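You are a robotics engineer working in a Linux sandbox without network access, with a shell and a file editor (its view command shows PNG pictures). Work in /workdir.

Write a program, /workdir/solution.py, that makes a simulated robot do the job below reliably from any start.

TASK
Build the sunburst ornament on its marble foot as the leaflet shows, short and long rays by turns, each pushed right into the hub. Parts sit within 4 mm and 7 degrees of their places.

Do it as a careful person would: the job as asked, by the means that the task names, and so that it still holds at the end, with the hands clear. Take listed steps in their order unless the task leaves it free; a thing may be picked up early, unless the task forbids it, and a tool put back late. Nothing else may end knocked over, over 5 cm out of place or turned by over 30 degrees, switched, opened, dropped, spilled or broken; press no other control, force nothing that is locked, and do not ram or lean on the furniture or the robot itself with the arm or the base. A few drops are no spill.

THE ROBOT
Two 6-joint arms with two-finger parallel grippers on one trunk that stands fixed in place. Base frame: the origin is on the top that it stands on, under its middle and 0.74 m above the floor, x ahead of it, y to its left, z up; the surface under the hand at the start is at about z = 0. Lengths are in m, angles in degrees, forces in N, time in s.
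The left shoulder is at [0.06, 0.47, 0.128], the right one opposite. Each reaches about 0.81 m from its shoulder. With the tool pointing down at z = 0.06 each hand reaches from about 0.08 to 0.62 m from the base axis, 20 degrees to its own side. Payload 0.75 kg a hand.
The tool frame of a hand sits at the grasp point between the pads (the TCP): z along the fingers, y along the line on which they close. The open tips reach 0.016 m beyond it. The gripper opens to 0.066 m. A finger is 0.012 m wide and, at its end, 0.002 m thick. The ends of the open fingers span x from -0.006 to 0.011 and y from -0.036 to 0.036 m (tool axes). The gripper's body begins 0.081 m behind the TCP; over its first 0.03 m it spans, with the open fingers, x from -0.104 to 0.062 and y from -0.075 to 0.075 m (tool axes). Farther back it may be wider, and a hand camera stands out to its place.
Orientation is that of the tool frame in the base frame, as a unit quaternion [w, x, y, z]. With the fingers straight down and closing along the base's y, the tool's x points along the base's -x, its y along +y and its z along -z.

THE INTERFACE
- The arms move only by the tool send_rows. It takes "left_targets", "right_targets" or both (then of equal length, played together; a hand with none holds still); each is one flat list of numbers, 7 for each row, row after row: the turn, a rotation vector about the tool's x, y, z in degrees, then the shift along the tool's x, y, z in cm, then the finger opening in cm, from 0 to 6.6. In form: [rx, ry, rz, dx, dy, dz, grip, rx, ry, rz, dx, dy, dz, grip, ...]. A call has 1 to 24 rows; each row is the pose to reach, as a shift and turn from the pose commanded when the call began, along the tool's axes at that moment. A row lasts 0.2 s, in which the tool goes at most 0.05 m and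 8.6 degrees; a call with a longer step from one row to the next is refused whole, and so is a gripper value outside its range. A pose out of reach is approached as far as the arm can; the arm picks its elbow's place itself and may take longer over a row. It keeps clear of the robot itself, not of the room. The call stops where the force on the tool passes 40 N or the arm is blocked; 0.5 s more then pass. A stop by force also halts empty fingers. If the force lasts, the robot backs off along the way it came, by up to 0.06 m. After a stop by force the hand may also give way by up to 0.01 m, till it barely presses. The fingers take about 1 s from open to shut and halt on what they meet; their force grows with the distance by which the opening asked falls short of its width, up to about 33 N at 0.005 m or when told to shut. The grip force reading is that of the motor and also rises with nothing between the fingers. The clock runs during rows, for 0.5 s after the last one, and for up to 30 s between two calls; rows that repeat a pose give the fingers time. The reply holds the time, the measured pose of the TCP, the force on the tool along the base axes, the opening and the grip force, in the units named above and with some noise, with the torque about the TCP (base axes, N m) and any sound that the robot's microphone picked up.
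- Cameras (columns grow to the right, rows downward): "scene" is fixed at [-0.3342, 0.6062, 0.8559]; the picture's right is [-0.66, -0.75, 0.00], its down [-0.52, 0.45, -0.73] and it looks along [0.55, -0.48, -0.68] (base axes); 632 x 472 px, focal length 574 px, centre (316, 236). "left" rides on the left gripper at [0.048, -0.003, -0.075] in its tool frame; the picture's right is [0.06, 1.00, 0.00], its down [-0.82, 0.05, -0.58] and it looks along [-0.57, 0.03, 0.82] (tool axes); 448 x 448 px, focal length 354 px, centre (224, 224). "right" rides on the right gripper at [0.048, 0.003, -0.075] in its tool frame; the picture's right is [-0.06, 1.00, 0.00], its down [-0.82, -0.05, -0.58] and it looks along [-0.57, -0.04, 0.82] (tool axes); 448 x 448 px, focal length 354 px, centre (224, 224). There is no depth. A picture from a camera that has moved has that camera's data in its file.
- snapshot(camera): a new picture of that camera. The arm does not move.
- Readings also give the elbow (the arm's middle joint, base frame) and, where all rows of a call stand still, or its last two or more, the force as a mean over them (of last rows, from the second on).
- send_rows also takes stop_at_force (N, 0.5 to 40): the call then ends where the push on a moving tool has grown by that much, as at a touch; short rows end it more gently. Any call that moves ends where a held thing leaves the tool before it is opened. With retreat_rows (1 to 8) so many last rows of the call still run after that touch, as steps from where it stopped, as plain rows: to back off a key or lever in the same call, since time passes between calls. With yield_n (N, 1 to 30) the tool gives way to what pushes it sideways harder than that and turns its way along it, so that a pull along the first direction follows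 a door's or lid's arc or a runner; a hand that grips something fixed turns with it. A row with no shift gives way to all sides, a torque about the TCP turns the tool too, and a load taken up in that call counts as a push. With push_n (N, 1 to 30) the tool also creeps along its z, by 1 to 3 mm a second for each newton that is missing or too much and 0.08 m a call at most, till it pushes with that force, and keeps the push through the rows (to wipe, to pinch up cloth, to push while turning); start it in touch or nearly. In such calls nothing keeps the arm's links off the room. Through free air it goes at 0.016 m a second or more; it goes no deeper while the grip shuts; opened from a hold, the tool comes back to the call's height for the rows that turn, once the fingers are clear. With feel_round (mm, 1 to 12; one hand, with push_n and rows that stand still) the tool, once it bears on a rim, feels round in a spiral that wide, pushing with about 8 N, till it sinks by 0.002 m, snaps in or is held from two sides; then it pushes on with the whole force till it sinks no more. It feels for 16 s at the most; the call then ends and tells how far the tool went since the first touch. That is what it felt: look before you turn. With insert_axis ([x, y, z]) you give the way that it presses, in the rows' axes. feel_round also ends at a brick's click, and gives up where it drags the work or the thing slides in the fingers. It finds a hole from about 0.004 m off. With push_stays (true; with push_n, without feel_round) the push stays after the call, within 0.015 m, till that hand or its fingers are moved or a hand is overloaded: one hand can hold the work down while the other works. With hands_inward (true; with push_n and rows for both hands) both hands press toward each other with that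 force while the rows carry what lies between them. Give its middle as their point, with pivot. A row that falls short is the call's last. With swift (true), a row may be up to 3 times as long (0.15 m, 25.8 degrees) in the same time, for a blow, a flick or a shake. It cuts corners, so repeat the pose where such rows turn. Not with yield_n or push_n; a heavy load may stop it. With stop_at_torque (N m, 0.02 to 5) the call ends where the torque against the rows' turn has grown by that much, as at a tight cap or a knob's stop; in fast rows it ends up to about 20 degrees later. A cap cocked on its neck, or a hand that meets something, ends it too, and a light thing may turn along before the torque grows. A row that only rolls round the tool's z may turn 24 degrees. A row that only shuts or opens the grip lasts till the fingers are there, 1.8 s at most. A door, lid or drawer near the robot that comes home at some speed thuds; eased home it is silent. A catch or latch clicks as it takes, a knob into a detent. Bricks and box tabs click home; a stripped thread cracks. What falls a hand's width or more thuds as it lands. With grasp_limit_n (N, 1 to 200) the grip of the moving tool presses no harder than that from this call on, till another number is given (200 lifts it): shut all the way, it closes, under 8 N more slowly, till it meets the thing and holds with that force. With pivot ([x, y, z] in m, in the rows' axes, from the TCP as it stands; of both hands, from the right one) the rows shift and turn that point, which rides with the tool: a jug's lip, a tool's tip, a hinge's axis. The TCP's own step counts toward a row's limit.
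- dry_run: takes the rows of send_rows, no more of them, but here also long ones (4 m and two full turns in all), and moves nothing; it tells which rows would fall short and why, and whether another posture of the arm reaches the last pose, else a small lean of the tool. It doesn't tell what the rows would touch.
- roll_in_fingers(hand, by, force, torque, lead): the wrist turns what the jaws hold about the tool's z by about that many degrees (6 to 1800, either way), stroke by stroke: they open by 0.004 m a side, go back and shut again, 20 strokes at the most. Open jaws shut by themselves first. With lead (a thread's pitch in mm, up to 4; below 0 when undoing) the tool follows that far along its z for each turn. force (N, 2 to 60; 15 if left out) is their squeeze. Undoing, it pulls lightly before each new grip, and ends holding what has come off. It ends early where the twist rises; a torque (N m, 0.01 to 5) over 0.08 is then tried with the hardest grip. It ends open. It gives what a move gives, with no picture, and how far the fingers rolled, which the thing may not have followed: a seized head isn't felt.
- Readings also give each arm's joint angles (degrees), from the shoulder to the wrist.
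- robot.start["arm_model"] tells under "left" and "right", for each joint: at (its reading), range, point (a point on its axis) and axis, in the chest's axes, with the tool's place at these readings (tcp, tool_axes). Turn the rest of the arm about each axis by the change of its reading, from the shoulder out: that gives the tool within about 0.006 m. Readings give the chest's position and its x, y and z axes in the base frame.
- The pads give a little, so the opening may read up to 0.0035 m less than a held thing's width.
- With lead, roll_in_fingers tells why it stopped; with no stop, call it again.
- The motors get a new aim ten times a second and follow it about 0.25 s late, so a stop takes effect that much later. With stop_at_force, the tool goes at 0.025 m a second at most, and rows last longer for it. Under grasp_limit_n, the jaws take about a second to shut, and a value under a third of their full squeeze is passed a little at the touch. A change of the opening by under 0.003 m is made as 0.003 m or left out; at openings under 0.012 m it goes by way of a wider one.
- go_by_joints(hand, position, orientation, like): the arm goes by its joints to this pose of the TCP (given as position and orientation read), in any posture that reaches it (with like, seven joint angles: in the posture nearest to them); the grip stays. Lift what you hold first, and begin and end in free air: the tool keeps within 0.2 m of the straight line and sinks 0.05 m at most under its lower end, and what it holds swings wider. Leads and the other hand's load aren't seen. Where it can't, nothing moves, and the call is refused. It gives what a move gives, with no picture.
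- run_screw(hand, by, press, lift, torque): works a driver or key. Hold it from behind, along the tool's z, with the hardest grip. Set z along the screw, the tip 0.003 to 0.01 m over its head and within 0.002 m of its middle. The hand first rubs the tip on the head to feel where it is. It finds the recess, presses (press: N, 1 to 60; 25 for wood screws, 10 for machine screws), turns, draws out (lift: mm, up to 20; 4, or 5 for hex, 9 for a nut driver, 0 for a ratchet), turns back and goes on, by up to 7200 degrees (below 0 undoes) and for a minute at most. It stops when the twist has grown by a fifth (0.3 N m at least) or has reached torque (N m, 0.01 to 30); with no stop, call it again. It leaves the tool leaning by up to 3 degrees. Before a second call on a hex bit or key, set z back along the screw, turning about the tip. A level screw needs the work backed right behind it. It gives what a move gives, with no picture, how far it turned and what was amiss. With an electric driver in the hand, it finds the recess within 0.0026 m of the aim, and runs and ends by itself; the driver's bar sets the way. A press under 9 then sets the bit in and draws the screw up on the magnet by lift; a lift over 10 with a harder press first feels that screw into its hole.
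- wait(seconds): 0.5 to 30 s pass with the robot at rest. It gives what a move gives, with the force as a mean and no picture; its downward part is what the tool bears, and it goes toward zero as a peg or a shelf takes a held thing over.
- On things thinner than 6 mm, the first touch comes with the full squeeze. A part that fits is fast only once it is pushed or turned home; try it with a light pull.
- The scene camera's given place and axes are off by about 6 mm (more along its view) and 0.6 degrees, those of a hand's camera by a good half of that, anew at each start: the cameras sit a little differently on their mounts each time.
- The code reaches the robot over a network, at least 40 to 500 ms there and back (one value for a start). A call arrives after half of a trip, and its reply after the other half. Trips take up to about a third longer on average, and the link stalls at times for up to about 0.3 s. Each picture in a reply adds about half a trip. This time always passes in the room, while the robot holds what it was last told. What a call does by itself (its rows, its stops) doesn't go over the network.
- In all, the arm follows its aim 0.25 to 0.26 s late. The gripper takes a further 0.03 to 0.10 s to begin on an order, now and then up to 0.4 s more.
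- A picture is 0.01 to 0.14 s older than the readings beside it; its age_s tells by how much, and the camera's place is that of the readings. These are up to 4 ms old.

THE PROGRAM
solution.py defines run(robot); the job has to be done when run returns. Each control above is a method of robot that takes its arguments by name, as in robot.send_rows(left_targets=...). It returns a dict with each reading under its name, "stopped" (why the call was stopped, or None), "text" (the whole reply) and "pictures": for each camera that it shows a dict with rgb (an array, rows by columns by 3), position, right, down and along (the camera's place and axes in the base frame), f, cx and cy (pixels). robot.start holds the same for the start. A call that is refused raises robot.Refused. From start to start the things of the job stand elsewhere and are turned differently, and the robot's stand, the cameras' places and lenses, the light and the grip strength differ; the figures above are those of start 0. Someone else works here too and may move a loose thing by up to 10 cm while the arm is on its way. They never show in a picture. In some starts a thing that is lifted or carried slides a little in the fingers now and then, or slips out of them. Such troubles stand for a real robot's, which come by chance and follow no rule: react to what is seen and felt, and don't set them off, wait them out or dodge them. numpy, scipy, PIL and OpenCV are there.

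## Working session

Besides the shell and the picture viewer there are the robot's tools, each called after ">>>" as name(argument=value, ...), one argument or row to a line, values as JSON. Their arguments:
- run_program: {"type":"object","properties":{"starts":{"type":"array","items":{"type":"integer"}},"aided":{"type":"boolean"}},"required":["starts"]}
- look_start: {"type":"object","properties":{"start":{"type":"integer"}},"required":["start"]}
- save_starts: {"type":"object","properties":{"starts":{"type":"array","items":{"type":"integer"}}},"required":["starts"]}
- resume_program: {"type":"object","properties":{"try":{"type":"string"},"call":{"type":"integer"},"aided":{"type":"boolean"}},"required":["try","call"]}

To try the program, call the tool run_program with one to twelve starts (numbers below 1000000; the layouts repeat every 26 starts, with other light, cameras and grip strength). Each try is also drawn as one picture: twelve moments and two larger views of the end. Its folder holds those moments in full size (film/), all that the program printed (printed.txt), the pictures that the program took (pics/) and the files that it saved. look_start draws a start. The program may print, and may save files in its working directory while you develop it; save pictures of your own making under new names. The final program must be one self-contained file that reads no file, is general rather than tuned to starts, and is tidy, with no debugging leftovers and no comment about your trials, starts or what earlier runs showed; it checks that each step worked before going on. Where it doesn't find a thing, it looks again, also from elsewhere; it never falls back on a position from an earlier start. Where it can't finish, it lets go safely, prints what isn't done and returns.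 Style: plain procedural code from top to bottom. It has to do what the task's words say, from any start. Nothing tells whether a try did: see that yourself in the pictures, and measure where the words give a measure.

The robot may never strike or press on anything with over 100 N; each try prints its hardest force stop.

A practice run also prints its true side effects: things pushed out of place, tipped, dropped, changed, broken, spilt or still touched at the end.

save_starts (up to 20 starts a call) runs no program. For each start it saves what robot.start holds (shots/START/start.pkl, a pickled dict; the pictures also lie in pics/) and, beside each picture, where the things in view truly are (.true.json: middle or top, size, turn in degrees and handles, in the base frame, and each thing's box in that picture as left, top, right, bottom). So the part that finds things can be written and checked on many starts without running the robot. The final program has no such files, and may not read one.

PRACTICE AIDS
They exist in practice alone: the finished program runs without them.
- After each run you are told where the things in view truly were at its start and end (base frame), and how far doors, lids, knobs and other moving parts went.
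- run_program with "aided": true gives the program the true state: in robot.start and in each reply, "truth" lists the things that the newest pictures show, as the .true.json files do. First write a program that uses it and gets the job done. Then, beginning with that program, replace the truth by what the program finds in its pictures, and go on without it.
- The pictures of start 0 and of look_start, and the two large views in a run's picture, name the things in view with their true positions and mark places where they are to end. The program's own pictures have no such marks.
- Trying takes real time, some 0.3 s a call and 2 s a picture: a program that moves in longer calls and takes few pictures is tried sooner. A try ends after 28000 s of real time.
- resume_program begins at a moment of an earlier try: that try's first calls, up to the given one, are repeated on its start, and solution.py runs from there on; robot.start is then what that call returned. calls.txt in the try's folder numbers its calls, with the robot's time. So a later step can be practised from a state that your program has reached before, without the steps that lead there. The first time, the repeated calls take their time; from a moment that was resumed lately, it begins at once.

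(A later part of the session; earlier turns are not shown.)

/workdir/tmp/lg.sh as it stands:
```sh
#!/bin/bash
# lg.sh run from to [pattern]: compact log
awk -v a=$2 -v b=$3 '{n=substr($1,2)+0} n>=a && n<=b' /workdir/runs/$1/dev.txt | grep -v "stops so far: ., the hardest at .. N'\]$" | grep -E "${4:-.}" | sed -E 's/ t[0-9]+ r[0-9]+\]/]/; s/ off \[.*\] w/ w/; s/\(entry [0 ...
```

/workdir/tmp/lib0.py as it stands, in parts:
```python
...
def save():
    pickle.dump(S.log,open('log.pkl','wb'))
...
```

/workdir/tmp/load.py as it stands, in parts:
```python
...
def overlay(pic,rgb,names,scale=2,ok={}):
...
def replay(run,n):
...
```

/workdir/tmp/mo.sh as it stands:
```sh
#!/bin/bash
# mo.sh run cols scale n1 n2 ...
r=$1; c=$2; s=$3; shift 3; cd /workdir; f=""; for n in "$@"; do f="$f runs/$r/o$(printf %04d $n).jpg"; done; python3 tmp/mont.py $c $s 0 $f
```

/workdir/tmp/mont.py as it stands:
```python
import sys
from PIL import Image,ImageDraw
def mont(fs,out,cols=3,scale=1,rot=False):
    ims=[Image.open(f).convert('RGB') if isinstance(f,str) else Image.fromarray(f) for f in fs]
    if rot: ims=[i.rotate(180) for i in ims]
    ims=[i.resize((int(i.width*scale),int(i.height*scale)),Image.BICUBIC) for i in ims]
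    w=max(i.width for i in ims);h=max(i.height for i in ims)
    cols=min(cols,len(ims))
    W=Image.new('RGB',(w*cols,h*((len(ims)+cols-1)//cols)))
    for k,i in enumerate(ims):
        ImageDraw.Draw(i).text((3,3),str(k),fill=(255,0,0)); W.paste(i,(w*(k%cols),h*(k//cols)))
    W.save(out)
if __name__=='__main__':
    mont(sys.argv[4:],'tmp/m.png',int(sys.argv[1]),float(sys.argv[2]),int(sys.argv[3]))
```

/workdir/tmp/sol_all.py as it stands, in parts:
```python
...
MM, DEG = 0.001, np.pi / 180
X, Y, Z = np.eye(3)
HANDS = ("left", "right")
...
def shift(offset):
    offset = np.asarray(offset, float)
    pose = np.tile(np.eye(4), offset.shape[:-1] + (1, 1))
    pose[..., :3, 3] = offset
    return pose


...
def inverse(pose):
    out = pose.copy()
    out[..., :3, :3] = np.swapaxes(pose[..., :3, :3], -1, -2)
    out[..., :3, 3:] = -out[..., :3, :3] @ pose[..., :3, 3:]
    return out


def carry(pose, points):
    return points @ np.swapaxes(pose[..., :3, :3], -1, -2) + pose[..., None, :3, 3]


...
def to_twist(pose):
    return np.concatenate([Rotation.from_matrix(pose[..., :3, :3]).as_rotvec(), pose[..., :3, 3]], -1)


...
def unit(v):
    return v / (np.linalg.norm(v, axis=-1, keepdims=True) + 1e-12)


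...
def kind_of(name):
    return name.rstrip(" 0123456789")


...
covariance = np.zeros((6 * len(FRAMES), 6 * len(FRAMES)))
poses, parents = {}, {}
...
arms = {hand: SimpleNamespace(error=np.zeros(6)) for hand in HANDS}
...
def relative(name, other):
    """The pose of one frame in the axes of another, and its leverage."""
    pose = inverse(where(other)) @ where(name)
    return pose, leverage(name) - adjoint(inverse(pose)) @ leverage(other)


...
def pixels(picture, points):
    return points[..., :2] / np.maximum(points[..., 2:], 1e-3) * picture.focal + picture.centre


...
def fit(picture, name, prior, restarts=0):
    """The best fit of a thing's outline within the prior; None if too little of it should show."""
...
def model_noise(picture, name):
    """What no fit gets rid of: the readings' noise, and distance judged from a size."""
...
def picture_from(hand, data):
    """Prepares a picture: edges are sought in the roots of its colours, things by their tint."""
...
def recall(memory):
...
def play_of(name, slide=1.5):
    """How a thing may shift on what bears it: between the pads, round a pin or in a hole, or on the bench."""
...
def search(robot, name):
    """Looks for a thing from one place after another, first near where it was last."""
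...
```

View /workdir/tmp/m.png

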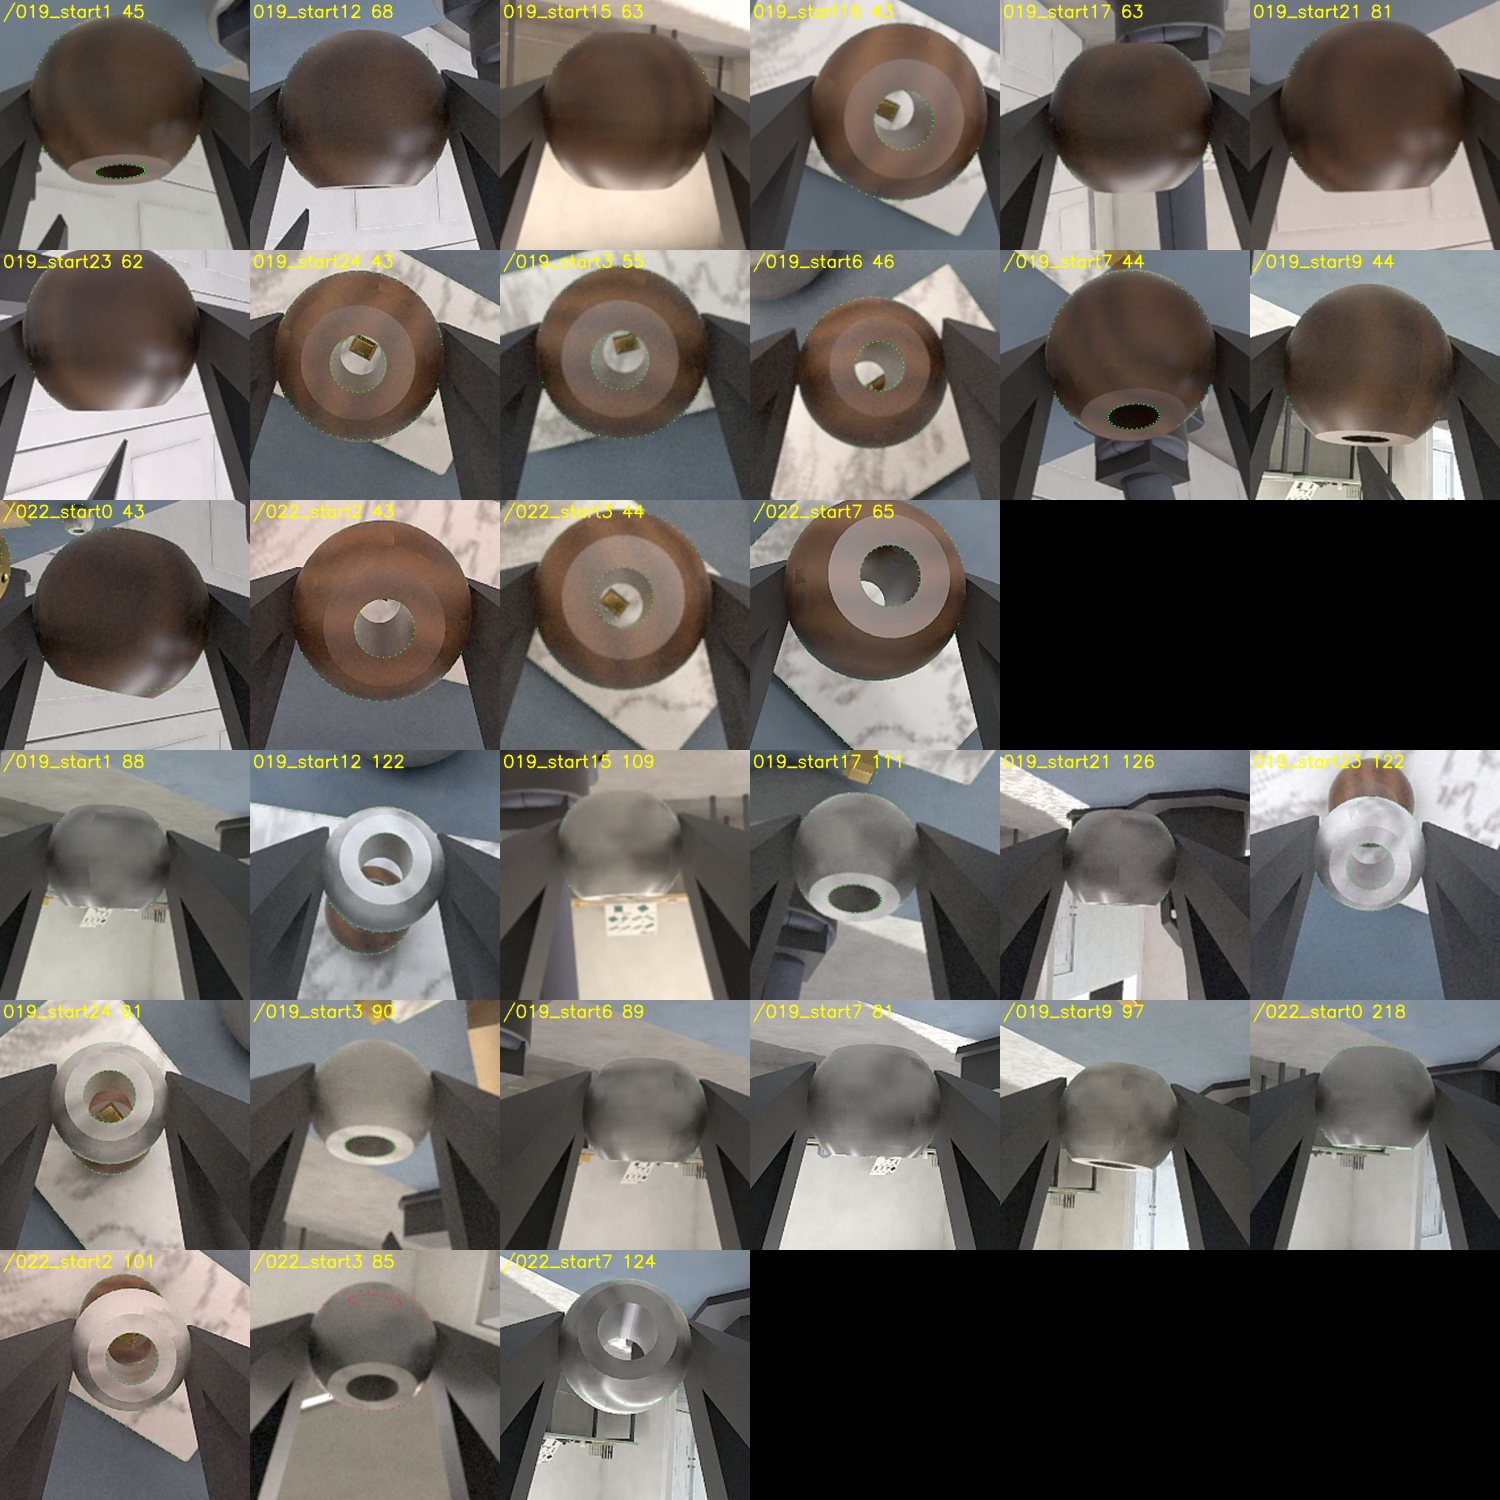

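```bash
cd /workdir/tmp; W=220 ./lg.sh 022_start3 186 224 | grep -v "mouth\|creep"; echo; W=200 ./lg.sh 022_start3 330 392 | grep -v "mouth\|creep" | sed -E 's/(lr[0-9]|sr[013]):[0-9.\/]+ ?//g'
```

```text
[186] grip left 32 -> 31.6 mm 0.1 N
[188] pic 188 left hub:0.47/1 hub:0.46/0 hub:0.45/1 hub:0.47/0
[189] pic 189 right hub:0.56/4 hub:0.56/1 hub:0.57/1 hub:0.56/0
[189] in hand pad [23.28 0.14 13.53] lean 11 roll -0 w 17.6
[189] INSERT hub right
[191] go insert right [72. 11. 84. 11. 88. 72.] cost 1.1 best 1.1 of 1
[194] grip left 66 -> 65.6 mm 0.0 N
[194] go move_to_view left [ -73. 12. 131. -140. 48. 64.] cost 3.5 best 3.5 of 30
[195] pic 195 right hub:0.51/0 hub:0.51/0 hub:0.51/0 hub:0.52/0 sr0:0.64/3
[196] pic 196 left foot:0.12/5 foot:0.17/1 foot:0.20/4 foot:0.20/6 foot:0.22/6 <discover foot 0.00> hub:0.39/4 hub:0.52/2 hub:0.49/2 hub:0.54/1 sr0:0.64/5 sr1:0.75/5 sr2:0.54/1 sr3:0.44/1 lr0:0.80/1 lr2:0.78/1
[196] seen [ 2.89 0.3 37.01] tilt 1.1 +-2.21
[199] go move_to_view left [ -54. 40. 100. -107. 87. -94.] cost 3.8 best 3.8 of 12
[200] pic 200 right hub:0.48/4 hub:0.51/1 hub:0.52/2 hub:0.52/0 sr0:0.73/2
[201] pic 201 left foot:0.03/0 foot:0.07/4 foot:0.17/4 foot:0.07/1 foot:0.14/11 <discover foot 0.00> hub:0.63/2 hub:0.67/1 hub:0.64/1 hub:0.65/0 sr0:0.55/6 sr1:0.80/1
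[201] seen [ 3.62 0.86 35.61] tilt 1.1 +-0.41
[203] go move_to_view left [ -55. 31. 112. -113. 79. -83.] cost 6.4 best 6.4 of 17
[204] pic 204 right hub:0.48/0 hub:0.52/0 hub:0.51/0 hub:0.51/0 sr0:0.70/1
[205] pic 205 left foot:0.02/0 foot:0.05/1 foot:0.08/2 foot:0.07/1 foot:0.10/1 <discover foot 0.00> hub:0.55/5 hub:0.58/0 hub:0.55/0 hub:0.56/0 sr0:0.50/5 sr1:0.42/3 sr2:0.30/0 sr3:0.54/1
[205] seen [ 3.73 1.12 35.2 ] tilt 1.2 +-0.39
[208] go move_to_view left [ -64. 15. 129. -120. 58. 78.] cost 7.8 best 7.8 of 35
[209] pic 209 right hub:0.48/0 hub:0.52/0 hub:0.52/0 hub:0.52/0 sr0:0.68/2
[210] pic 210 left hub:0.43/16 hub:0.56/2 hub:0.55/2 hub:0.57/1 sr2:0.43/1 sr3:0.43/0 lr0:0.47/2 lr1:0.74/3 lr2:0.60/2
[210] seen [ 3.2 0.24 34.63] tilt 1.2 +-2.18
[210] CONFIRM foot
[212] go move_to_view left [ -64. 9. 135. -108. 29. 145.] cost 0.8 best 0.8 of 47
[213] pic 213 left foot:0.12/4 foot:0.21/10 foot:0.27/4 foot:0.27/4 foot:0.09/7 <discover foot 0.00> hub:0.46/9 sr0:0.04/0 sr1:0.05/0 sr2:0.02/0 lr0:0.74/4 lr1:0.58/5 lr2:0.56/3
[215] go move_to_view left [ -63. 12. 134. -115. 52. 21.] cost 2.8 best 2.8 of 46
[216] pic 216 left foot:0.22/5 foot:0.21/3 foot:0.28/1 foot:0.28/3 foot:0.76/0 <discover foot 0.64> sr0:0.80/3 sr1:0.60/1 sr2:0.48/1 sr3:0.52/2 lr1:0.80/2
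[216] TROUBLE Failed("the hub can't be lined up") lost set()
[216] CHECKPOINT recovered
[216] INSERT hub right
[218] go insert right [ 76. 2. 96. 5. 73. 165.] cost 3.5 best 3.5 of 1
[220] go move_to_view left [ -71. 5. 137. -144. 42. 75.] cost 3.2 best 3.2 of 74
[221] pic 221 right hub:0.54/5 hub:0.57/2 hub:0.56/3 hub:0.57/1 sr0:0.71/1 sr1:0.62/2 sr2:0.71/1 lr1:0.61/1 lr2:0.58/2
[222] pic 222 left foot:0.65/7 foot:0.69/1 foot:0.68/1 foot:0.68/1 hub:0.59/14 hub:0.64/2 hub:0.63/3 hub:0.63/0 sr0:0.72/9 sr1:0.75/6 sr2:0.59/3 sr3:0.54/1 lr0:0.76/3 lr1:0.68/4 lr2:0.69/3
[222] seen [-2.99 1.37 36.15] tilt 2.3 +-0.32
[222] TROUBLE Failed("the right arm doesn't reach that far") lost set()
[222] CHECKPOINT recovered
[222] PASS hub right
[224] go hold_out right [ 60. 7. 91. 7. 80. 157.] cost 5.1 best 5.1 of 43

[330] pic 330 left hub:0.52/2 hub:0.54/0 hub:0.54/0 hub:0.54/0 sr2:0.41/1 
[330] seen [ 0.23 -0.06 0.55] tilt 5.4 +-0.64
[330] FITTED short ray 3 -1 [ 0.23 -0.06 0.55] True hub [ 1.58 0.39 124.7 ] rot [-0. 1.24 0.11]
[330] CHECKPOINT fitted short ray 3
[330] PICK short ray 2 right
[333] grip right 29 -> 28.4 mm 0.0 N
[333] go close_on right [ 67. -23. 136. 10. 69. -102.] cost 8.5 best 8.5 of 154
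[334] pic 334 right sr2:0.68/1 sr2:0.68/0 sr2:0.67/0 sr2:0.70/0 
[337] pic 337 right sr2:0.75/1 sr2:0.76/0 sr2:0.75/0 sr2:0.76/0
[338] grip right 0 -> 11.4 mm 26.1 N
[340] pic 340 right sr2:0.66/0 sr2:0.65/0 sr2:0.66/0 sr2:0.66/0
[340] in hand pad [ 0.23 -2.07 56.51] lean -10 roll 0 w 11.4
[340] PASS short ray 2 right
[344] go hold_out right [ 55. 9. 111. 102. 35. 12.] cost 17.9 best 17.9 of 36
[345] pic 345 right sr2:0.67/1 sr2:0.68/0 sr2:0.68/0 sr2:0.68/0
[346] grip left 29 -> 28.6 mm 0.0 N
[348] go close_on left [-38. 22. 79. -56. 92. 45.] cost 17.9 best 17.9 of 4
[349] pic 349 left foot:0.65/5 hub:0.49/1 sr2:0.57/4 sr2:0.59/1 sr2:0.53/1 sr2:0.59/1 
[352] pic 352 left foot:0.65/2 hub:0.39/1 sr2:0.45/10 sr2:0.45/1 sr2:0.47/1 sr2:0.46/1 
[353] grip left 0 -> 4.4 mm 25.3 N
[354] grip right 25 -> 25.2 mm 0.1 N
[356] pic 356 right sr2:0.54/0 sr2:0.55/0 sr2:0.52/0 sr2:0.55/0
[357] pic 357 left foot:0.67/1 hub:0.44/1 sr2:0.73/2 sr2:0.74/5 sr2:0.76/3 sr2:0.73/1 
[357] in hand pad [-3.9 -0. 38.23] lean -110 roll 0 w 4.4
[357] PASS short ray 2 left
[360] go hold_out left [-53. 30. 72. -40. 74. 106.] cost 7.9 best 7.9 of 19
[361] pic 361 left sr2:0.54/3 sr2:0.53/1 sr2:0.52/1 sr2:0.56/0
[364] grip right 29 -> 28.4 mm 0.1 N
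[364] go close_on right [ 36. 37. 102. 94. 100. -33.] cost 7.7 best 7.7 of 67
[365] pic 365 right sr2:0.56/1 sr2:0.55/1 sr2:0.57/0 sr2:0.55/0
[368] pic 368 right sr2:0.45/2 sr2:0.48/0 sr2:0.47/1 sr2:0.49/0
[369] grip right 0 -> 11.6 mm 25.9 N
[370] grip left 19 -> 18.6 mm 0.1 N
[372] pic 372 left foot:0.69/5 sr2:0.49/0 sr2:0.47/1 sr2:0.49/3 sr2:0.48/0 
[373] pic 373 right sr2:0.61/2 sr2:0.61/1 sr2:0.65/1 sr2:0.68/1
[373] in hand pad [ 0.34 1.45 70.55] lean 101 roll 2 w 11.6
[373] INSERT short ray 2 right
[378] go insert right [ 60. 50. 53. 74. 100. 142.] cost 0.6 best 0.6 of 7
[381] grip left 66 -> 65.6 mm 0.1 N
[381] go move_to_view left [-75. -10. 112. -20. 45. -56.] cost 5.1 best 5.1 of 11
[382] pic 382 right sr2:0.39/16 sr2:0.38/7 sr2:0.39/5 sr2:0.45/4
[383] pic 383 left foot:0.67/9 foot:0.75/0 foot:0.75/0 foot:0.75/0 hub:0.44/3 hub:0.47/1 hub:0.47/2 hub:0.52/1 sr2:0.38/5 sr2:0.41/1 sr2:0.46/7 sr2:0.53/7 
[383] seen [11.1 -5.16 43.46] tilt 4.9 +-3.16
[385] go move_to_view left [ -75. 9. 73. -14. 80. -124.] cost 6.5 best 6.5 of 4
[386] pic 386 right sr2:0.24/5 sr2:0.29/14 sr2:0.33/6 sr2:0.29/4
[387] pic 387 left foot:0.81/6 hub:0.46/8 hub:0.57/1 hub:0.57/1 hub:0.58/0 sr2:0.35/6 sr2:0.40/2 sr2:0.35/5 sr2:0.47/2 
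[387] seen [15.07 -2.15 39.66] tilt 5.8 +-2.40
[388] pic 388 right sr2:0.31/14 sr2:0.26/10 sr2:0.32/14 sr2:0.29/3
[389] pic 389 left foot:0.76/11 foot:0.88/0 hub:0.53/2 hub:0.54/1 hub:0.55/1 hub:0.56/1 sr2:0.40/1 sr2:0.44/1 sr2:0.42/1 sr2:0.47/1 
[389] seen [14.38 -2.19 38.9 ] tilt 5.4 +-2.25
[390] pic 390 right sr2:0.31/13 sr2:0.28/8 sr2:0.41/17 sr2:0.25/3
[391] pic 391 left foot:0.83/6 hub:0.55/1 hub:0.56/0 hub:0.57/0 hub:0.55/0 sr2:0.24/6 sr2:0.27/4 sr2:0.45/3 sr2:0.19/2 
[391] seen [11.05 -1.45 37.28] tilt 0.4 +-1.24
[391] TROUBLE Failed("the short ray can't be lined up") lost set()
[391] CHECKPOINT recovered
[391] INSERT short ray 2 right
```

```bash
cd /workdir; tmp/mo.sh 022_start3 4 0.47 196 201 213 216 340 373 382 383 386 387 389 391
```

```text
(no output)
```

View /workdir/tmp/m.png

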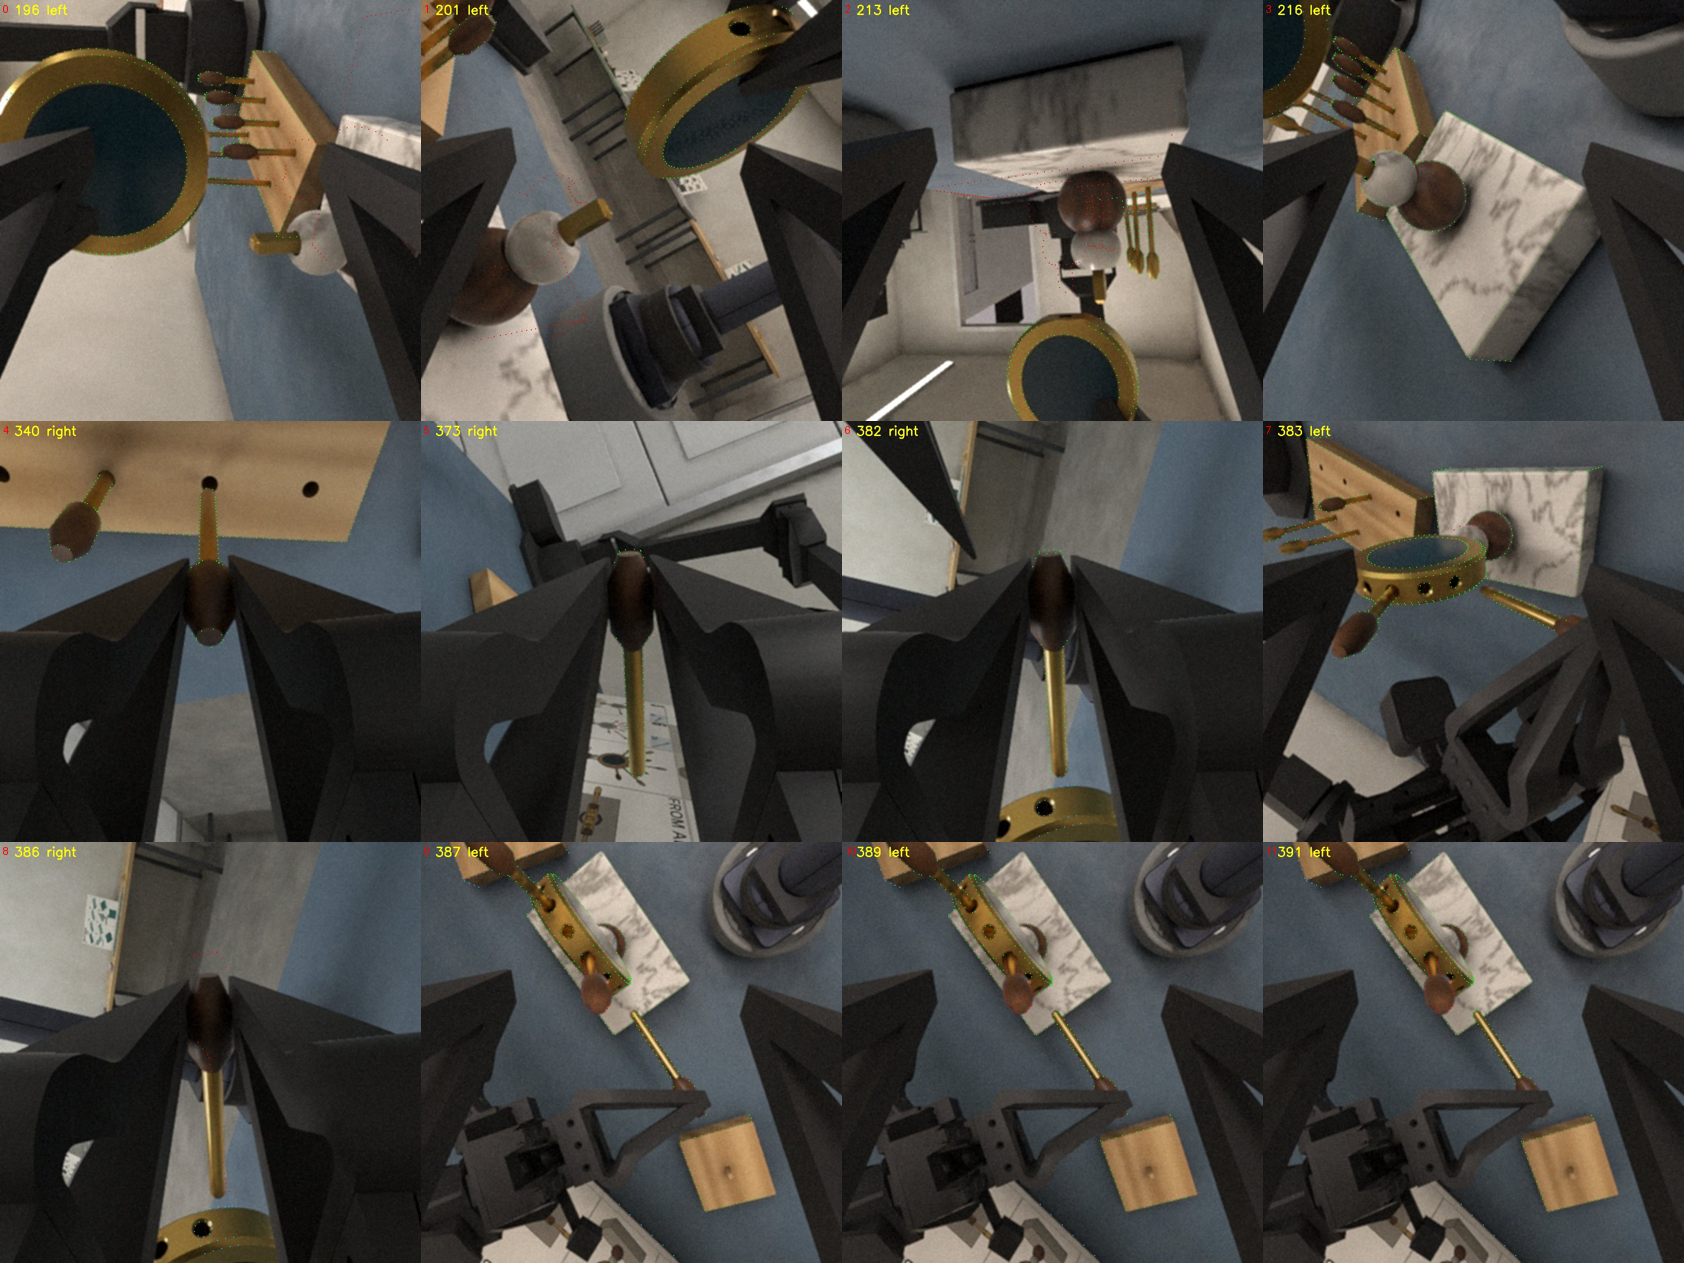

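```bash
cd /workdir/tmp; cat > t30.py <<'E'
from load import *
run='/workdir/runs/'+sys.argv[1]; name=sys.argv[2]; a,b=int(sys.argv[3]),int(sys.argv[4])
raw=pickle.load(open(run+'/raw.pkl','rb')); last=None
for n,h,m,ar in raw:
    if a<=n<=b and name in m[0]:
        T=m[0][name]
        if last is None or np.linalg.norm((T-last)[:3,3])>float(sys.argv[5])*MM or np.abs(to_twist(inverse(last)@T)[:3]).max()>1.5*DEG: print('before',n,h,m[1][name],(T[:3,3]*1000).round(1),(to_twist(T)[:3]/DEG).round(1))
        last=T
E
python3 t30.py 022_start3 foot 0 300 1.0; grep -E "discover foot" ../runs/022_start*/dev.txt | sed -E 's/ t[0-9]+ r[0-9]+\]/]/; s/.*022_(start[0-9]+)\/dev.txt:/\1 /' | grep -oE "^start[0-9]+ \[[0-9]+\]|(foot:[0-9./]+ )+<discover foot [0-9.]+>" | paste - - | head -30
```

```text
before 11 left None [165.2 -42.9   0.1] [ -0.  -0. -87.]
before 15 left None [163.5 -37.9  -0.1] [  0.    0.  -88.3]
before 22 right None [168.  -45.5   0.2] [  0.   0. -88.]
before 25 right None [153.6 -47.   -0.3] [  0.1   0.  -89.6]
before 28 right None [148.7 -48.3  -0.5] [  0.1   0.1 -90.1]
before 169 left None [ 416.3 -436.7   -0.2] [   0.1    0.1 -143.2]
before 171 left None [ 178.8 -252.2    0.2] [ -0.1  -0.1 -88.2]
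before 184 right None [122.6 -72.2   0. ] [  0.   -0.  179.7]
before 221 right None [149. -49.  -0.] [-0.   0.  89.6]
start0 [8]	foot:0.84/2 <discover foot 0.84>
start2 [9]	foot:0.83/5 <discover foot 0.83>
start3 [8]	foot:0.67/3 <discover foot 0.67>
start3 [165]	foot:0.40/3 foot:0.65/10 <discover foot 0.65>
start3 [169]	foot:0.17/4 foot:0.64/4 <discover foot 0.64>
start3 [182]	foot:0.09/1 foot:0.77/1 <discover foot 0.77>
start3 [196]	foot:0.12/5 foot:0.17/1 foot:0.20/4 foot:0.20/6 foot:0.22/6 <discover foot 0.00>
start3 [201]	foot:0.03/0 foot:0.07/4 foot:0.17/4 foot:0.07/1 foot:0.14/11 <discover foot 0.00>
start3 [205]	foot:0.02/0 foot:0.05/1 foot:0.08/2 foot:0.07/1 foot:0.10/1 <discover foot 0.00>
start3 [213]	foot:0.12/4 foot:0.21/10 foot:0.27/4 foot:0.27/4 foot:0.09/7 <discover foot 0.00>
start3 [216]	start7 [8]
foot:0.82/4 <discover foot 0.82>	
```

```bash
cd /workdir/tmp; python3 t30.py 022_start3 "short ray 2" 340 400 0.5; cat > t31.py <<'E'
from load import *
run='/workdir/runs/'+sys.argv[1]; ims=[]
for n in map(int,sys.argv[3:]):
    p=replay(run,n); name=sys.argv[2]
    im=overlay(p,p.rgb,[name],4,{name:1}); c=pixels(p,carry(relative(name,p.hand+' camera')[0],Z[None]*0.04))[0]*4
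    x,y=np.clip(c-400,0,4*448-800).astype(int); im=im[y:y+800,x:x+800].copy(); cv2.putText(im,str(n),(5,30),0,1,(255,255,0),2); ims.append(cv2.resize(im,(560,560),interpolation=cv2.INTER_AREA))
while len(ims)%3: ims.append(ims[0]*0)
Image.fromarray(np.vstack([np.hstack(ims[i:i+3]) for i in range(0,len(ims),3)])).save('m.png')
E
python3 t31.py 022_start3 "short ray 2" 368 372 373 382 383 386
```

```text
before 340 right right [15.  -0.6 64.2] [-115.5 -127.9   10.2]
before 345 right right [14.6 -0.2 64.3] [-115.5 -127.9    9.6]
before 349 left right [14.  -0.1 64.4] [-115.9 -128.1    9.4]
before 352 left right [14.5 -0.  62.9] [-115.7 -127.9    9.8]
before 356 right left [37.3  0.1 -7.2] [-103.4   -0.5  147.1]
before 357 left left [37.6 -0.5 -7.8] [-103.    -0.5  147.2]
before 372 left right [-65.5  -0.6  -5. ] [73.7 53.3 88.1]
before 382 right right [-66.   -1.7  -5.6] [72.7 54.2 89.5]
before 386 right right [-60.6   5.1  -7.1] [72.3 49.5 85.8]
before 388 right right [-65.4   7.1  -3.6] [75.4 50.  83.4]
before 390 right right [-65.9   6.7  -3.7] [75.3 50.1 83.9]
before 391 left right [-81.8   3.3  -4.9] [74.  53.8 88.3]
before 396 right right [-67.4   3.4  -4.2] [73.3 53.4 88.5]
```

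View /workdir/tmp/m.png

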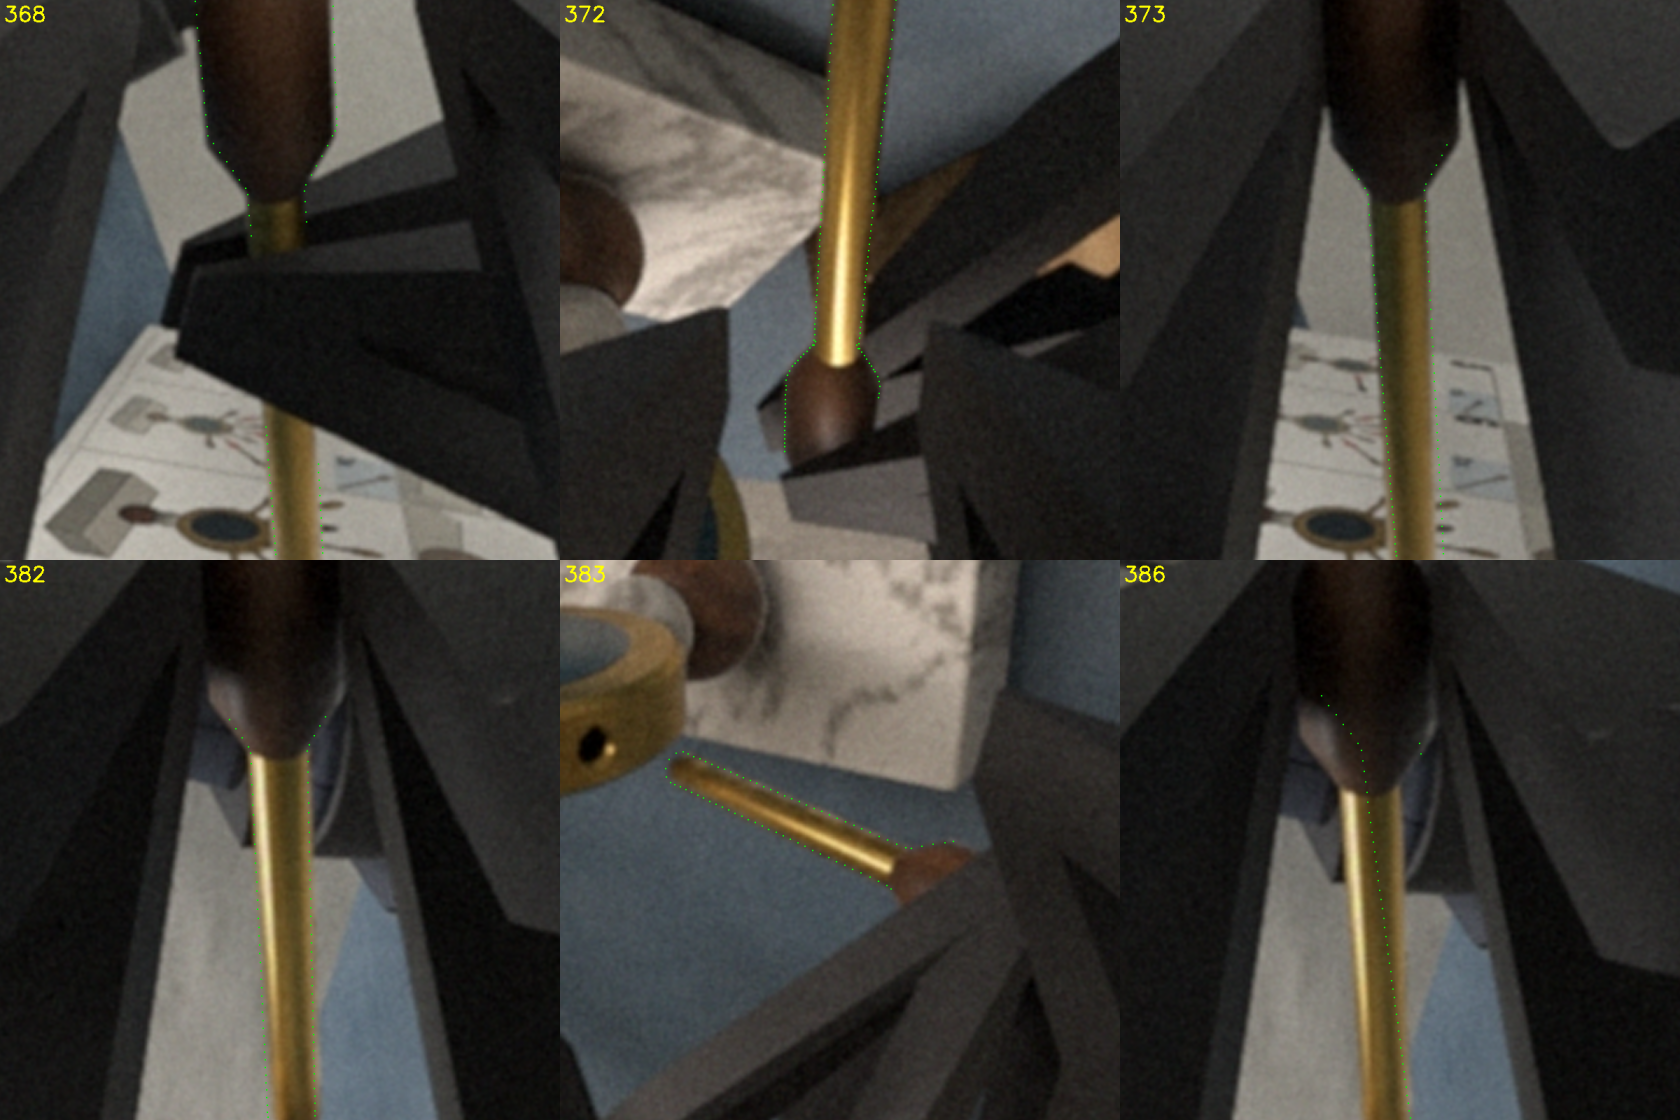

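```bash
cd /workdir/tmp; cat > mkset.py <<'E'
from load import *
import re
out=[]
for run in sorted(glob.glob('/workdir/runs/019_*')+glob.glob('/workdir/runs/022_*')):
    L=open(run+'/dev.txt').read().split('\n'); raw=pickle.load(open(run+'/raw.pkl','rb'))
    fs=[f for f in sorted(glob.glob(run+'/pics/*.png'),key=lambda f:int(os.path.basename(f).split('_')[0])) if '/000_' not in f and 'scene' not in f]; fs=fs[len(fs)-len(raw):]
    idx={r[0]:k for k,r in enumerate(raw)}; cur=None
    for l in L:
        m=re.search(r'INSERT (.+) (left|right)',l)
        if m: cur=(m[1],m[2],[])
        elif cur and re.search('TROUBLE|PICK|PASS',l): cur=None
        elif cur:
            k=re.search(r'\] pic (\d+) (\w+)',l)
            if k: cur[2].append(int(k[1]))
            if 'FITTED' in l:
                ns=[n for n in cur[2] if raw[idx[n]][2][1].get(cur[0])==cur[1]]
                for n in ns[2:4]:
                    _,h,m,a=raw[idx[n]]; out.append((run[-11:],n,h,cur[0],cur[1],m,a,fs[idx[n]]))
                cur=None
pickle.dump(out,open('set.pkl','wb'))
import collections; print(collections.Counter((kind_of(o[3]),o[2]==o[4]) for o in out))
E
python3 mkset.py; cat > ev.py <<'E'
from load import *
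S=pickle.load(open('set.pkl','rb'))
def state(o):
    run,n,h,name,hand,m,a,f=o
    for g in HANDS: vars(arms[g]).update(a[g])
    recall((*m,set())[:5]); d=json.load(open(f[:-4]+'.json')); d['rgb']=np.array(Image.open(f).convert('RGB')); d.setdefault('cx',224); d.setdefault('cy',224)
    p=picture_from(h,d); p.rgb=d['rgb']; return p
def variant(p,lum,chroma,c=60):
    rgb=cv2.GaussianBlur(p.rgb.astype(np.float32),(0,0),0.7); root=16*np.sqrt(rgb+10)
    if chroma:
        mean=root.mean(2,keepdims=True); tint=cv2.GaussianBlur(chroma*(root-mean)*150/(mean+c*0),(0,0),0.5)
        root=lum*mean+tint
    p.smooth=root.astype(np.float32); p.grain=1.5+2.5*np.median(np.linalg.norm(np.diff(p.smooth,axis=0),axis=2))
E
cat > t32.py <<'E'
from ev import *
from multiprocessing import Pool
V=[(1,0),(1,1),(0.5,1),(0.3,1),(0.15,1),(0.3,2)]
def one(o):
    p=state(o); name=o[3]; rows=relative(name,p.hand+' camera')[1]; prior=rows@covariance@rows.T+model_noise(p,name); r=[]
    for v in V:
        variant(p,*v); a=fit(p,name,prior); b=fit(p,name,prior+16*play_of(name))
        if a is None or b is None: return None
        # support at shifted poses
        keep=poses[name]; w=[]
        for d in ([3,0,0],[-3,0,0],[0,3,0],[0,-3,0]):
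            eye=unit(inverse(relative(name,p.hand+' camera')[0])[:3,3]); side=unit(np.cross(eye,Z)); dd=side*d[0]+np.cross(side,eye)*d[1]*2
            poses[name]=keep@shift(dd*MM*1.5); c=fit(p,name,prior); w.append(c.support if c else 0)
        poses[name]=keep
        r.append((a.support,b.support,max(w[:2]),max(w[2:])))
    return kind_of(name),o[2]==o[4],r
if __name__=='__main__':
    T=[o for o in S if 'bead' not in o[3]]
    with Pool(2) as P: R=[r for r in P.map(one,T) if r]
    for kind in ('short ray','long ray','hub'):
      for own in (True,False):
        A=np.array([r[2] for r in R if r[0]==kind and r[1]==own]); print(kind,own,len(A))
        for k,v in enumerate(V):
            a=A[:,k]; print('  ',v,'true p5/50',np.percentile(a[:,0],[5,50]).round(2),'wide gain p50/95',np.percentile(a[:,1]-a[:,0],[50,95]).round(2),'margin side p5/50',np.percentile(a[:,0]-a[:,2],[5,50]).round(2),'along',np.percentile(a[:,0]-a[:,3],[5,50]).round(2))
E
export OMP_NUM_THREADS=1 OPENBLAS_NUM_THREADS=1; time python3 t32.py
```

```text
Counter({('short ray', False): 50, ('short ray', True): 50, ('long ray', False): 34, ('long ray', True): 34, ('large bead', False): 16, ('large bead', True): 16, ('small bead', False): 15, ('small bead', True): 15, ('hub', False): 13, ('hub', True): 13})
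short ray True 50
   (1, 0) true p5/50 [0.42 0.63] wide gain p50/95 [0.01 0.1 ] margin side p5/50 [0.24 0.48] along [0.08 0.21]
   (1, 1) true p5/50 [0.41 0.64] wide gain p50/95 [0.01 0.07] margin side p5/50 [0.23 0.48] along [0.08 0.23]
   (0.5, 1) true p5/50 [0.38 0.64] wide gain p50/95 [0.01 0.09] margin side p5/50 [0.19 0.49] along [0.03 0.21]
   (0.3, 1) true p5/50 [0.37 0.6 ] wide gain p50/95 [0.01 0.09] margin side p5/50 [0.17 0.47] along [0.03 0.2 ]
   (0.15, 1) true p5/50 [0.36 0.55] wide gain p50/95 [0.02 0.12] margin side p5/50 [0.2  0.41] along [0.01 0.17]
   (0.3, 2) true p5/50 [0.38 0.57] wide gain p50/95 [0.01 0.09] margin side p5/50 [0.18 0.42] along [0.02 0.17]
short ray False 49
   (1, 0) true p5/50 [0.48 0.71] wide gain p50/95 [0.02 0.09] margin side p5/50 [0.09 0.38] along [-0.1   0.07]
   (1, 1) true p5/50 [0.5  0.71] wide gain p50/95 [0.02 0.1 ] margin side p5/50 [0.12 0.38] along [-0.09  0.06]
   (0.5, 1) true p5/50 [0.54 0.71] wide gain p50/95 [0.02 0.13] margin side p5/50 [0.2  0.38] along [-0.06  0.05]
   (0.3, 1) true p5/50 [0.57 0.7 ] wide gain p50/95 [0.04 0.14] margin side p5/50 [0.25 0.39] along [-0.08  0.04]
   (0.15, 1) true p5/50 [0.55 0.68] wide gain p50/95 [0.05 0.16] margin side p5/50 [0.22 0.38] along [-0.1   0.01]
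   (0.3, 2) true p5/50 [0.54 0.7 ] wide gain p50/95 [0.05 0.21] margin side p5/50 [0.19 0.39] along [-0.14  0.01]
long ray True 34
   (1, 0) true p5/50 [0.4  0.66] wide gain p50/95 [-0.    0.04] margin side p5/50 [0.18 0.49] along [-0.02  0.17]
   (1, 1) true p5/50 [0.39 0.65] wide gain p50/95 [0.01 0.07] margin side p5/50 [0.14 0.47] along [0.01 0.15]
   (0.5, 1) true p5/50 [0.41 0.63] wide gain p50/95 [0.   0.06] margin side p5/50 [0.13 0.45] along [-0.02  0.14]
   (0.3, 1) true p5/50 [0.44 0.62] wide gain p50/95 [0.   0.07] margin side p5/50 [0.16 0.43] along [-0.05  0.15]
   (0.15, 1) true p5/50 [0.43 0.61] wide gain p50/95 [0.02 0.13] margin side p5/50 [0.15 0.38] along [-0.05  0.13]
   (0.3, 2) true p5/50 [0.44 0.62] wide gain p50/95 [0.01 0.14] margin side p5/50 [0.15 0.37] along [-0.07  0.11]
long ray False 34
   (1, 0) true p5/50 [0.47 0.73] wide gain p50/95 [0.02 0.19] margin side p5/50 [-0.17  0.3 ] along [-0.08  0.  ]
   (1, 1) true p5/50 [0.47 0.72] wide gain p50/95 [0.01 0.2 ] margin side p5/50 [-0.15  0.28] along [-0.07  0.01]
   (0.5, 1) true p5/50 [0.48 0.74] wide gain p50/95 [0.03 0.13] margin side p5/50 [-0.17  0.35] along [-0.06 -0.  ]
   (0.3, 1) true p5/50 [0.49 0.77] wide gain p50/95 [0.03 0.18] margin side p5/50 [-0.14  0.36] along [-0.06  0.01]
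   (0.15, 1) true p5/50 [0.51 0.76] wide gain p50/95 [0.04 0.18] margin side p5/50 [-0.17  0.34] along [-0.08 -0.01]
   (0.3, 2) true p5/50 [0.53 0.77] wide gain p50/95 [0.04 0.22] margin side p5/50 [-0.18  0.33] along [-0.08 -0.01]
hub True 13
   (1, 0) true p5/50 [0.43 0.57] wide gain p50/95 [0.01 0.19] margin side p5/50 [0.23 0.45] along [0.22 0.42]
   (1, 1) true p5/50 [0.42 0.56] wide gain p50/95 [0.02 0.18] margin side p5/50 [0.22 0.45] along [0.21 0.41]
   (0.5, 1) true p5/50 [0.38 0.52] wide gain p50/95 [0.01 0.17] margin side p5/50 [0.2  0.42] along [0.18 0.38]
   (0.3, 1) true p5/50 [0.34 0.48] wide gain p50/95 [0.02 0.12] margin side p5/50 [0.16 0.38] along [0.16 0.34]
   (0.15, 1) true p5/50 [0.31 0.42] wide gain p50/95 [0.01 0.1 ] margin side p5/50 [0.2  0.34] along [0.17 0.26]
   (0.3, 2) true p5/50 [0.33 0.44] wide gain p50/95 [0.01 0.11] margin side p5/50 [0.2  0.35] along [0.18 0.27]
hub False 13
   (1, 0) true p5/50 [0.4  0.53] wide gain p50/95 [0.02 0.09] margin side p5/50 [0.27 0.45] along [0.3  0.44]
   (1, 1) true p5/50 [0.39 0.51] wide gain p50/95 [0.03 0.11] margin side p5/50 [0.27 0.43] along [0.3  0.42]
   (0.5, 1) true p5/50 [0.36 0.44] wide gain p50/95 [0.04 0.14] margin side p5/50 [0.26 0.35] along [0.28 0.36]
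   (0.3, 1) true p5/50 [0.34 0.38] wide gain p50/95 [0.03 0.13] margin side p5/50 [0.26 0.31] along [0.26 0.33]
   (0.15, 1) true p5/50 [0.31 0.38] wide gain p50/95 [0.05 0.15] margin side p5/50 [0.23 0.28] along [0.25 0.31]
   (0.3, 2) true p5/50 [0.32 0.37] wide gain p50/95 [0.04 0.11] margin side p5/50 [0.24 0.28] along [0.24 0.3 ]
real	3m39.007s
user	6m57.409s
sys	0m6.751s
```

```bash
cd /workdir/tmp; W=200 ./lg.sh 022_start7 380 440 | grep -v "mouth\|creep" | sed -E 's/(lr[0-9]|sr[123]|hub|foot):[0-9.\/]+ ?//g' | grep -vE "pic [0-9]+ (left|right) ?$"; python3 t30.py 022_start7 "short ray 0" 0 640 2
```

```text
[380] pic 380 left sr0:0.61/4 
[380] seen [-0.04 0.03 23.6 ] tilt 0.5 +-0.16
[382] pic 382 left sr0:0.63/1 
[382] seen [-0.28 0.28 15.79] tilt 0.4 +-0.14
[385] pic 385 left sr0:0.62/1 
[385] seen [-0.42 -0.37 1.28] tilt 0.6 +-0.34
[386] grip right 26 -> 25.5 mm 0.0 N
[389] pic 389 left sr0:0.67/1 
[389] seen [ 0.35 -0.38 0.12] tilt 3.3 +-0.22
[389] FITTED short ray 2 -1 [ 0.35 -0.38 0.12] True hub [ -0.27 0.21 125.25] rot [-0.05 -0.78 0.05]
[389] CHECKPOINT fitted short ray 2
[389] PICK short ray 0 right
[392] grip right 29 -> 28.5 mm 0.0 N
[392] go close_on right [ 65. -18. 131. 0. 67. 20.] cost 2.1 best 2.1 of 421
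[393] pic 393 right sr0:0.45/5 sr0:0.51/1 sr0:0.46/0 sr0:0.48/0 
[395] pic 395 right sr0:0.58/5 sr0:0.59/0 sr0:0.60/0 sr0:0.60/0 
[396] grip right 0 -> 11.6 mm 24.2 N
[398] pic 398 right sr0:0.73/0 sr0:0.75/0 sr0:0.73/0 sr0:0.73/0 
[398] in hand pad [ 0.28 -0.93 56.89] lean 1 roll 1 w 11.6
[398] INSERT short ray 0 right
[400] go insert right [ 35. -39. 164. 95. 51. -24.] cost 0.8 best 0.8 of 43
[403] go move_to_view left [ -57. 56. 42. -79. 85. -156.] cost 4.3 best 4.3 of 73
[404] pic 404 right sr0:0.50/5 sr0:0.59/2 sr0:0.59/2 sr0:0.59/0 
[405] pic 405 left sr0:0.76/2 sr0:0.78/1 sr0:0.77/1 sr0:0.81/1 
[405] seen [ 1.45 -2.17 38.11] tilt 0.9 +-0.57
[408] go move_to_view left [ -57. 50. 43. -75. 87. -101.] cost 6.3 best 6.3 of 61
[409] pic 409 right sr0:0.58/0 sr0:0.58/1 sr0:0.60/1 sr0:0.58/0 
[410] pic 410 left sr0:0.73/3 sr0:0.74/0 sr0:0.76/1 sr0:0.75/0 
[410] seen [ 1.59 -0.77 38.18] tilt 1.2 +-0.18
[413] pic 413 right sr0:0.61/0 sr0:0.61/0 sr0:0.61/0 sr0:0.61/0 
[414] pic 414 left sr0:0.77/0 sr0:0.78/0 sr0:0.76/0 sr0:0.75/0 
[414] seen [-0.44 0.04 25.08] tilt 0.2 +-0.14
[416] pic 416 left sr0:0.74/11 sr0:0.78/0 sr0:0.77/0 sr0:0.79/0 
[416] seen [-0.26 0.23 15.94] tilt 0.1 +-0.13
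[419] pic 419 left sr0:0.75/4 sr0:0.73/0 sr0:0.73/1 sr0:0.73/0 
[419] seen [-0.24 0.29 0.07] tilt 1.9 +-0.47
[419] SQUARE 0.1 -> 0.1
[420] grip right 26 -> 25.5 mm 0.2 N
[422] pic 422 right sr0:0.15/2 sr0:0.18/2 sr0:0.15/1 sr0:0.14/1 
[423] pic 423 left sr0:0.02/1 sr0:0.08/6 sr0:0.08/7 sr0:0.08/1 
[423] seen [-0.23 0.25 0.11] tilt 1.9 +-0.79
[423] CONFIRM short ray 0
[426] grip right 66 -> 65.5 mm 0.0 N
[426] go move_to_view right [ 52. -1. 87. 14. 114. -44.] cost 1.0 best 1.0 of 139
[427] pic 427 right sr0:0.12/1 sr0:0.13/1 sr0:0.16/6 sr0:0.19/4 
[427] seen [-0.22 0.22 0.09] tilt 1.9 +-0.79
[429] go move_to_view right [ 55. -1. 90. 27. 107. 64.] cost 1.1 best 1.1 of 127
[430] pic 430 right sr0:0.14/1 sr0:0.15/2 sr0:0.19/5 sr0:0.15/1 
[430] seen [-0.22 0.23 0.09] tilt 1.9 +-0.79
[432] go move_to_view right [ 56. 1. 85. 26. 113. 53.] cost 1.0 best 1.0 of 143
[433] pic 433 right sr0:0.15/1 sr0:0.15/2 sr0:0.25/3 sr0:0.25/3 
[433] seen [-0.22 0.24 0.08] tilt 1.9 +-0.79
[433] TROUBLE Failed('the short ray is not where it was') lost {'short ray 0'}
[433] CHECKPOINT recovered
[433] SEARCH short ray 0
[437] go move_to_view right [ 68. -18. 111. 16. 87. 32.] cost 4.9 best 4.9 of 127
[438] PICK short ray 1 right
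[438] pic 438 right sr0:0.19/4 sr0:0.23/3 sr0:0.15/1 sr0:0.15/1 sr0:0.39/2 sr0:0.48/2 <discover short ray 0 0.44> 
[439] grip right 29 -> 28.5 mm 0.0 N
before 26 right ray holder [-66.1 -26.1   8.8] [ 0.4 -0.3  0. ]
before 398 right right [ 1.9 -0.7 66. ] [-145.4  105.7   -0.2]
before 404 right right [ 1.4 -1.  65.9] [-119.6  133.     0.5]
before 405 left right [ 3.8  0.1 66.8] [ 119.8 -133.3   -1.3]
before 409 right right [ 3.   0.  69.2] [ 120.2 -133.5   -0.7]
before 422 right hub [19.   0.3  6.4] [-0.2 73.8  0.6]
before 438 right None [ 147.4 -118.8  131.4] [ 57.6  58.1 -75.7]
before 442 right None [ 127.6 -251.2    2.9] [-53.8  74.   56.9]
before 523 left None [ 127.1 -250.9    3. ] [-54.6  75.6  56.1]
```

```bash
cd /workdir; tmp/mo.sh 022_start7 3 0.55 414 419 422 423 427 438; W=200 tmp/lg.sh 022_start7 415 422 "mouth|grip"
```

```text
[415] mouth [-0.26 0.31 15.91] tilt 0.1 +-0.14 F [-3.1, -9.0, -2.6] w 11.6
[417] mouth [-0.35 0.61 6.22] tilt 0.1 +-0.13 F [-2.1, -6.8, -2.5] w 11.6
[418] mouth [-1.13 2.14 -0.81] tilt 0.4 +-0.13 F [-6.6, -17.4, 2.6] w 11.6
[420] grip right 26 -> 25.5 mm 0.2 N
```

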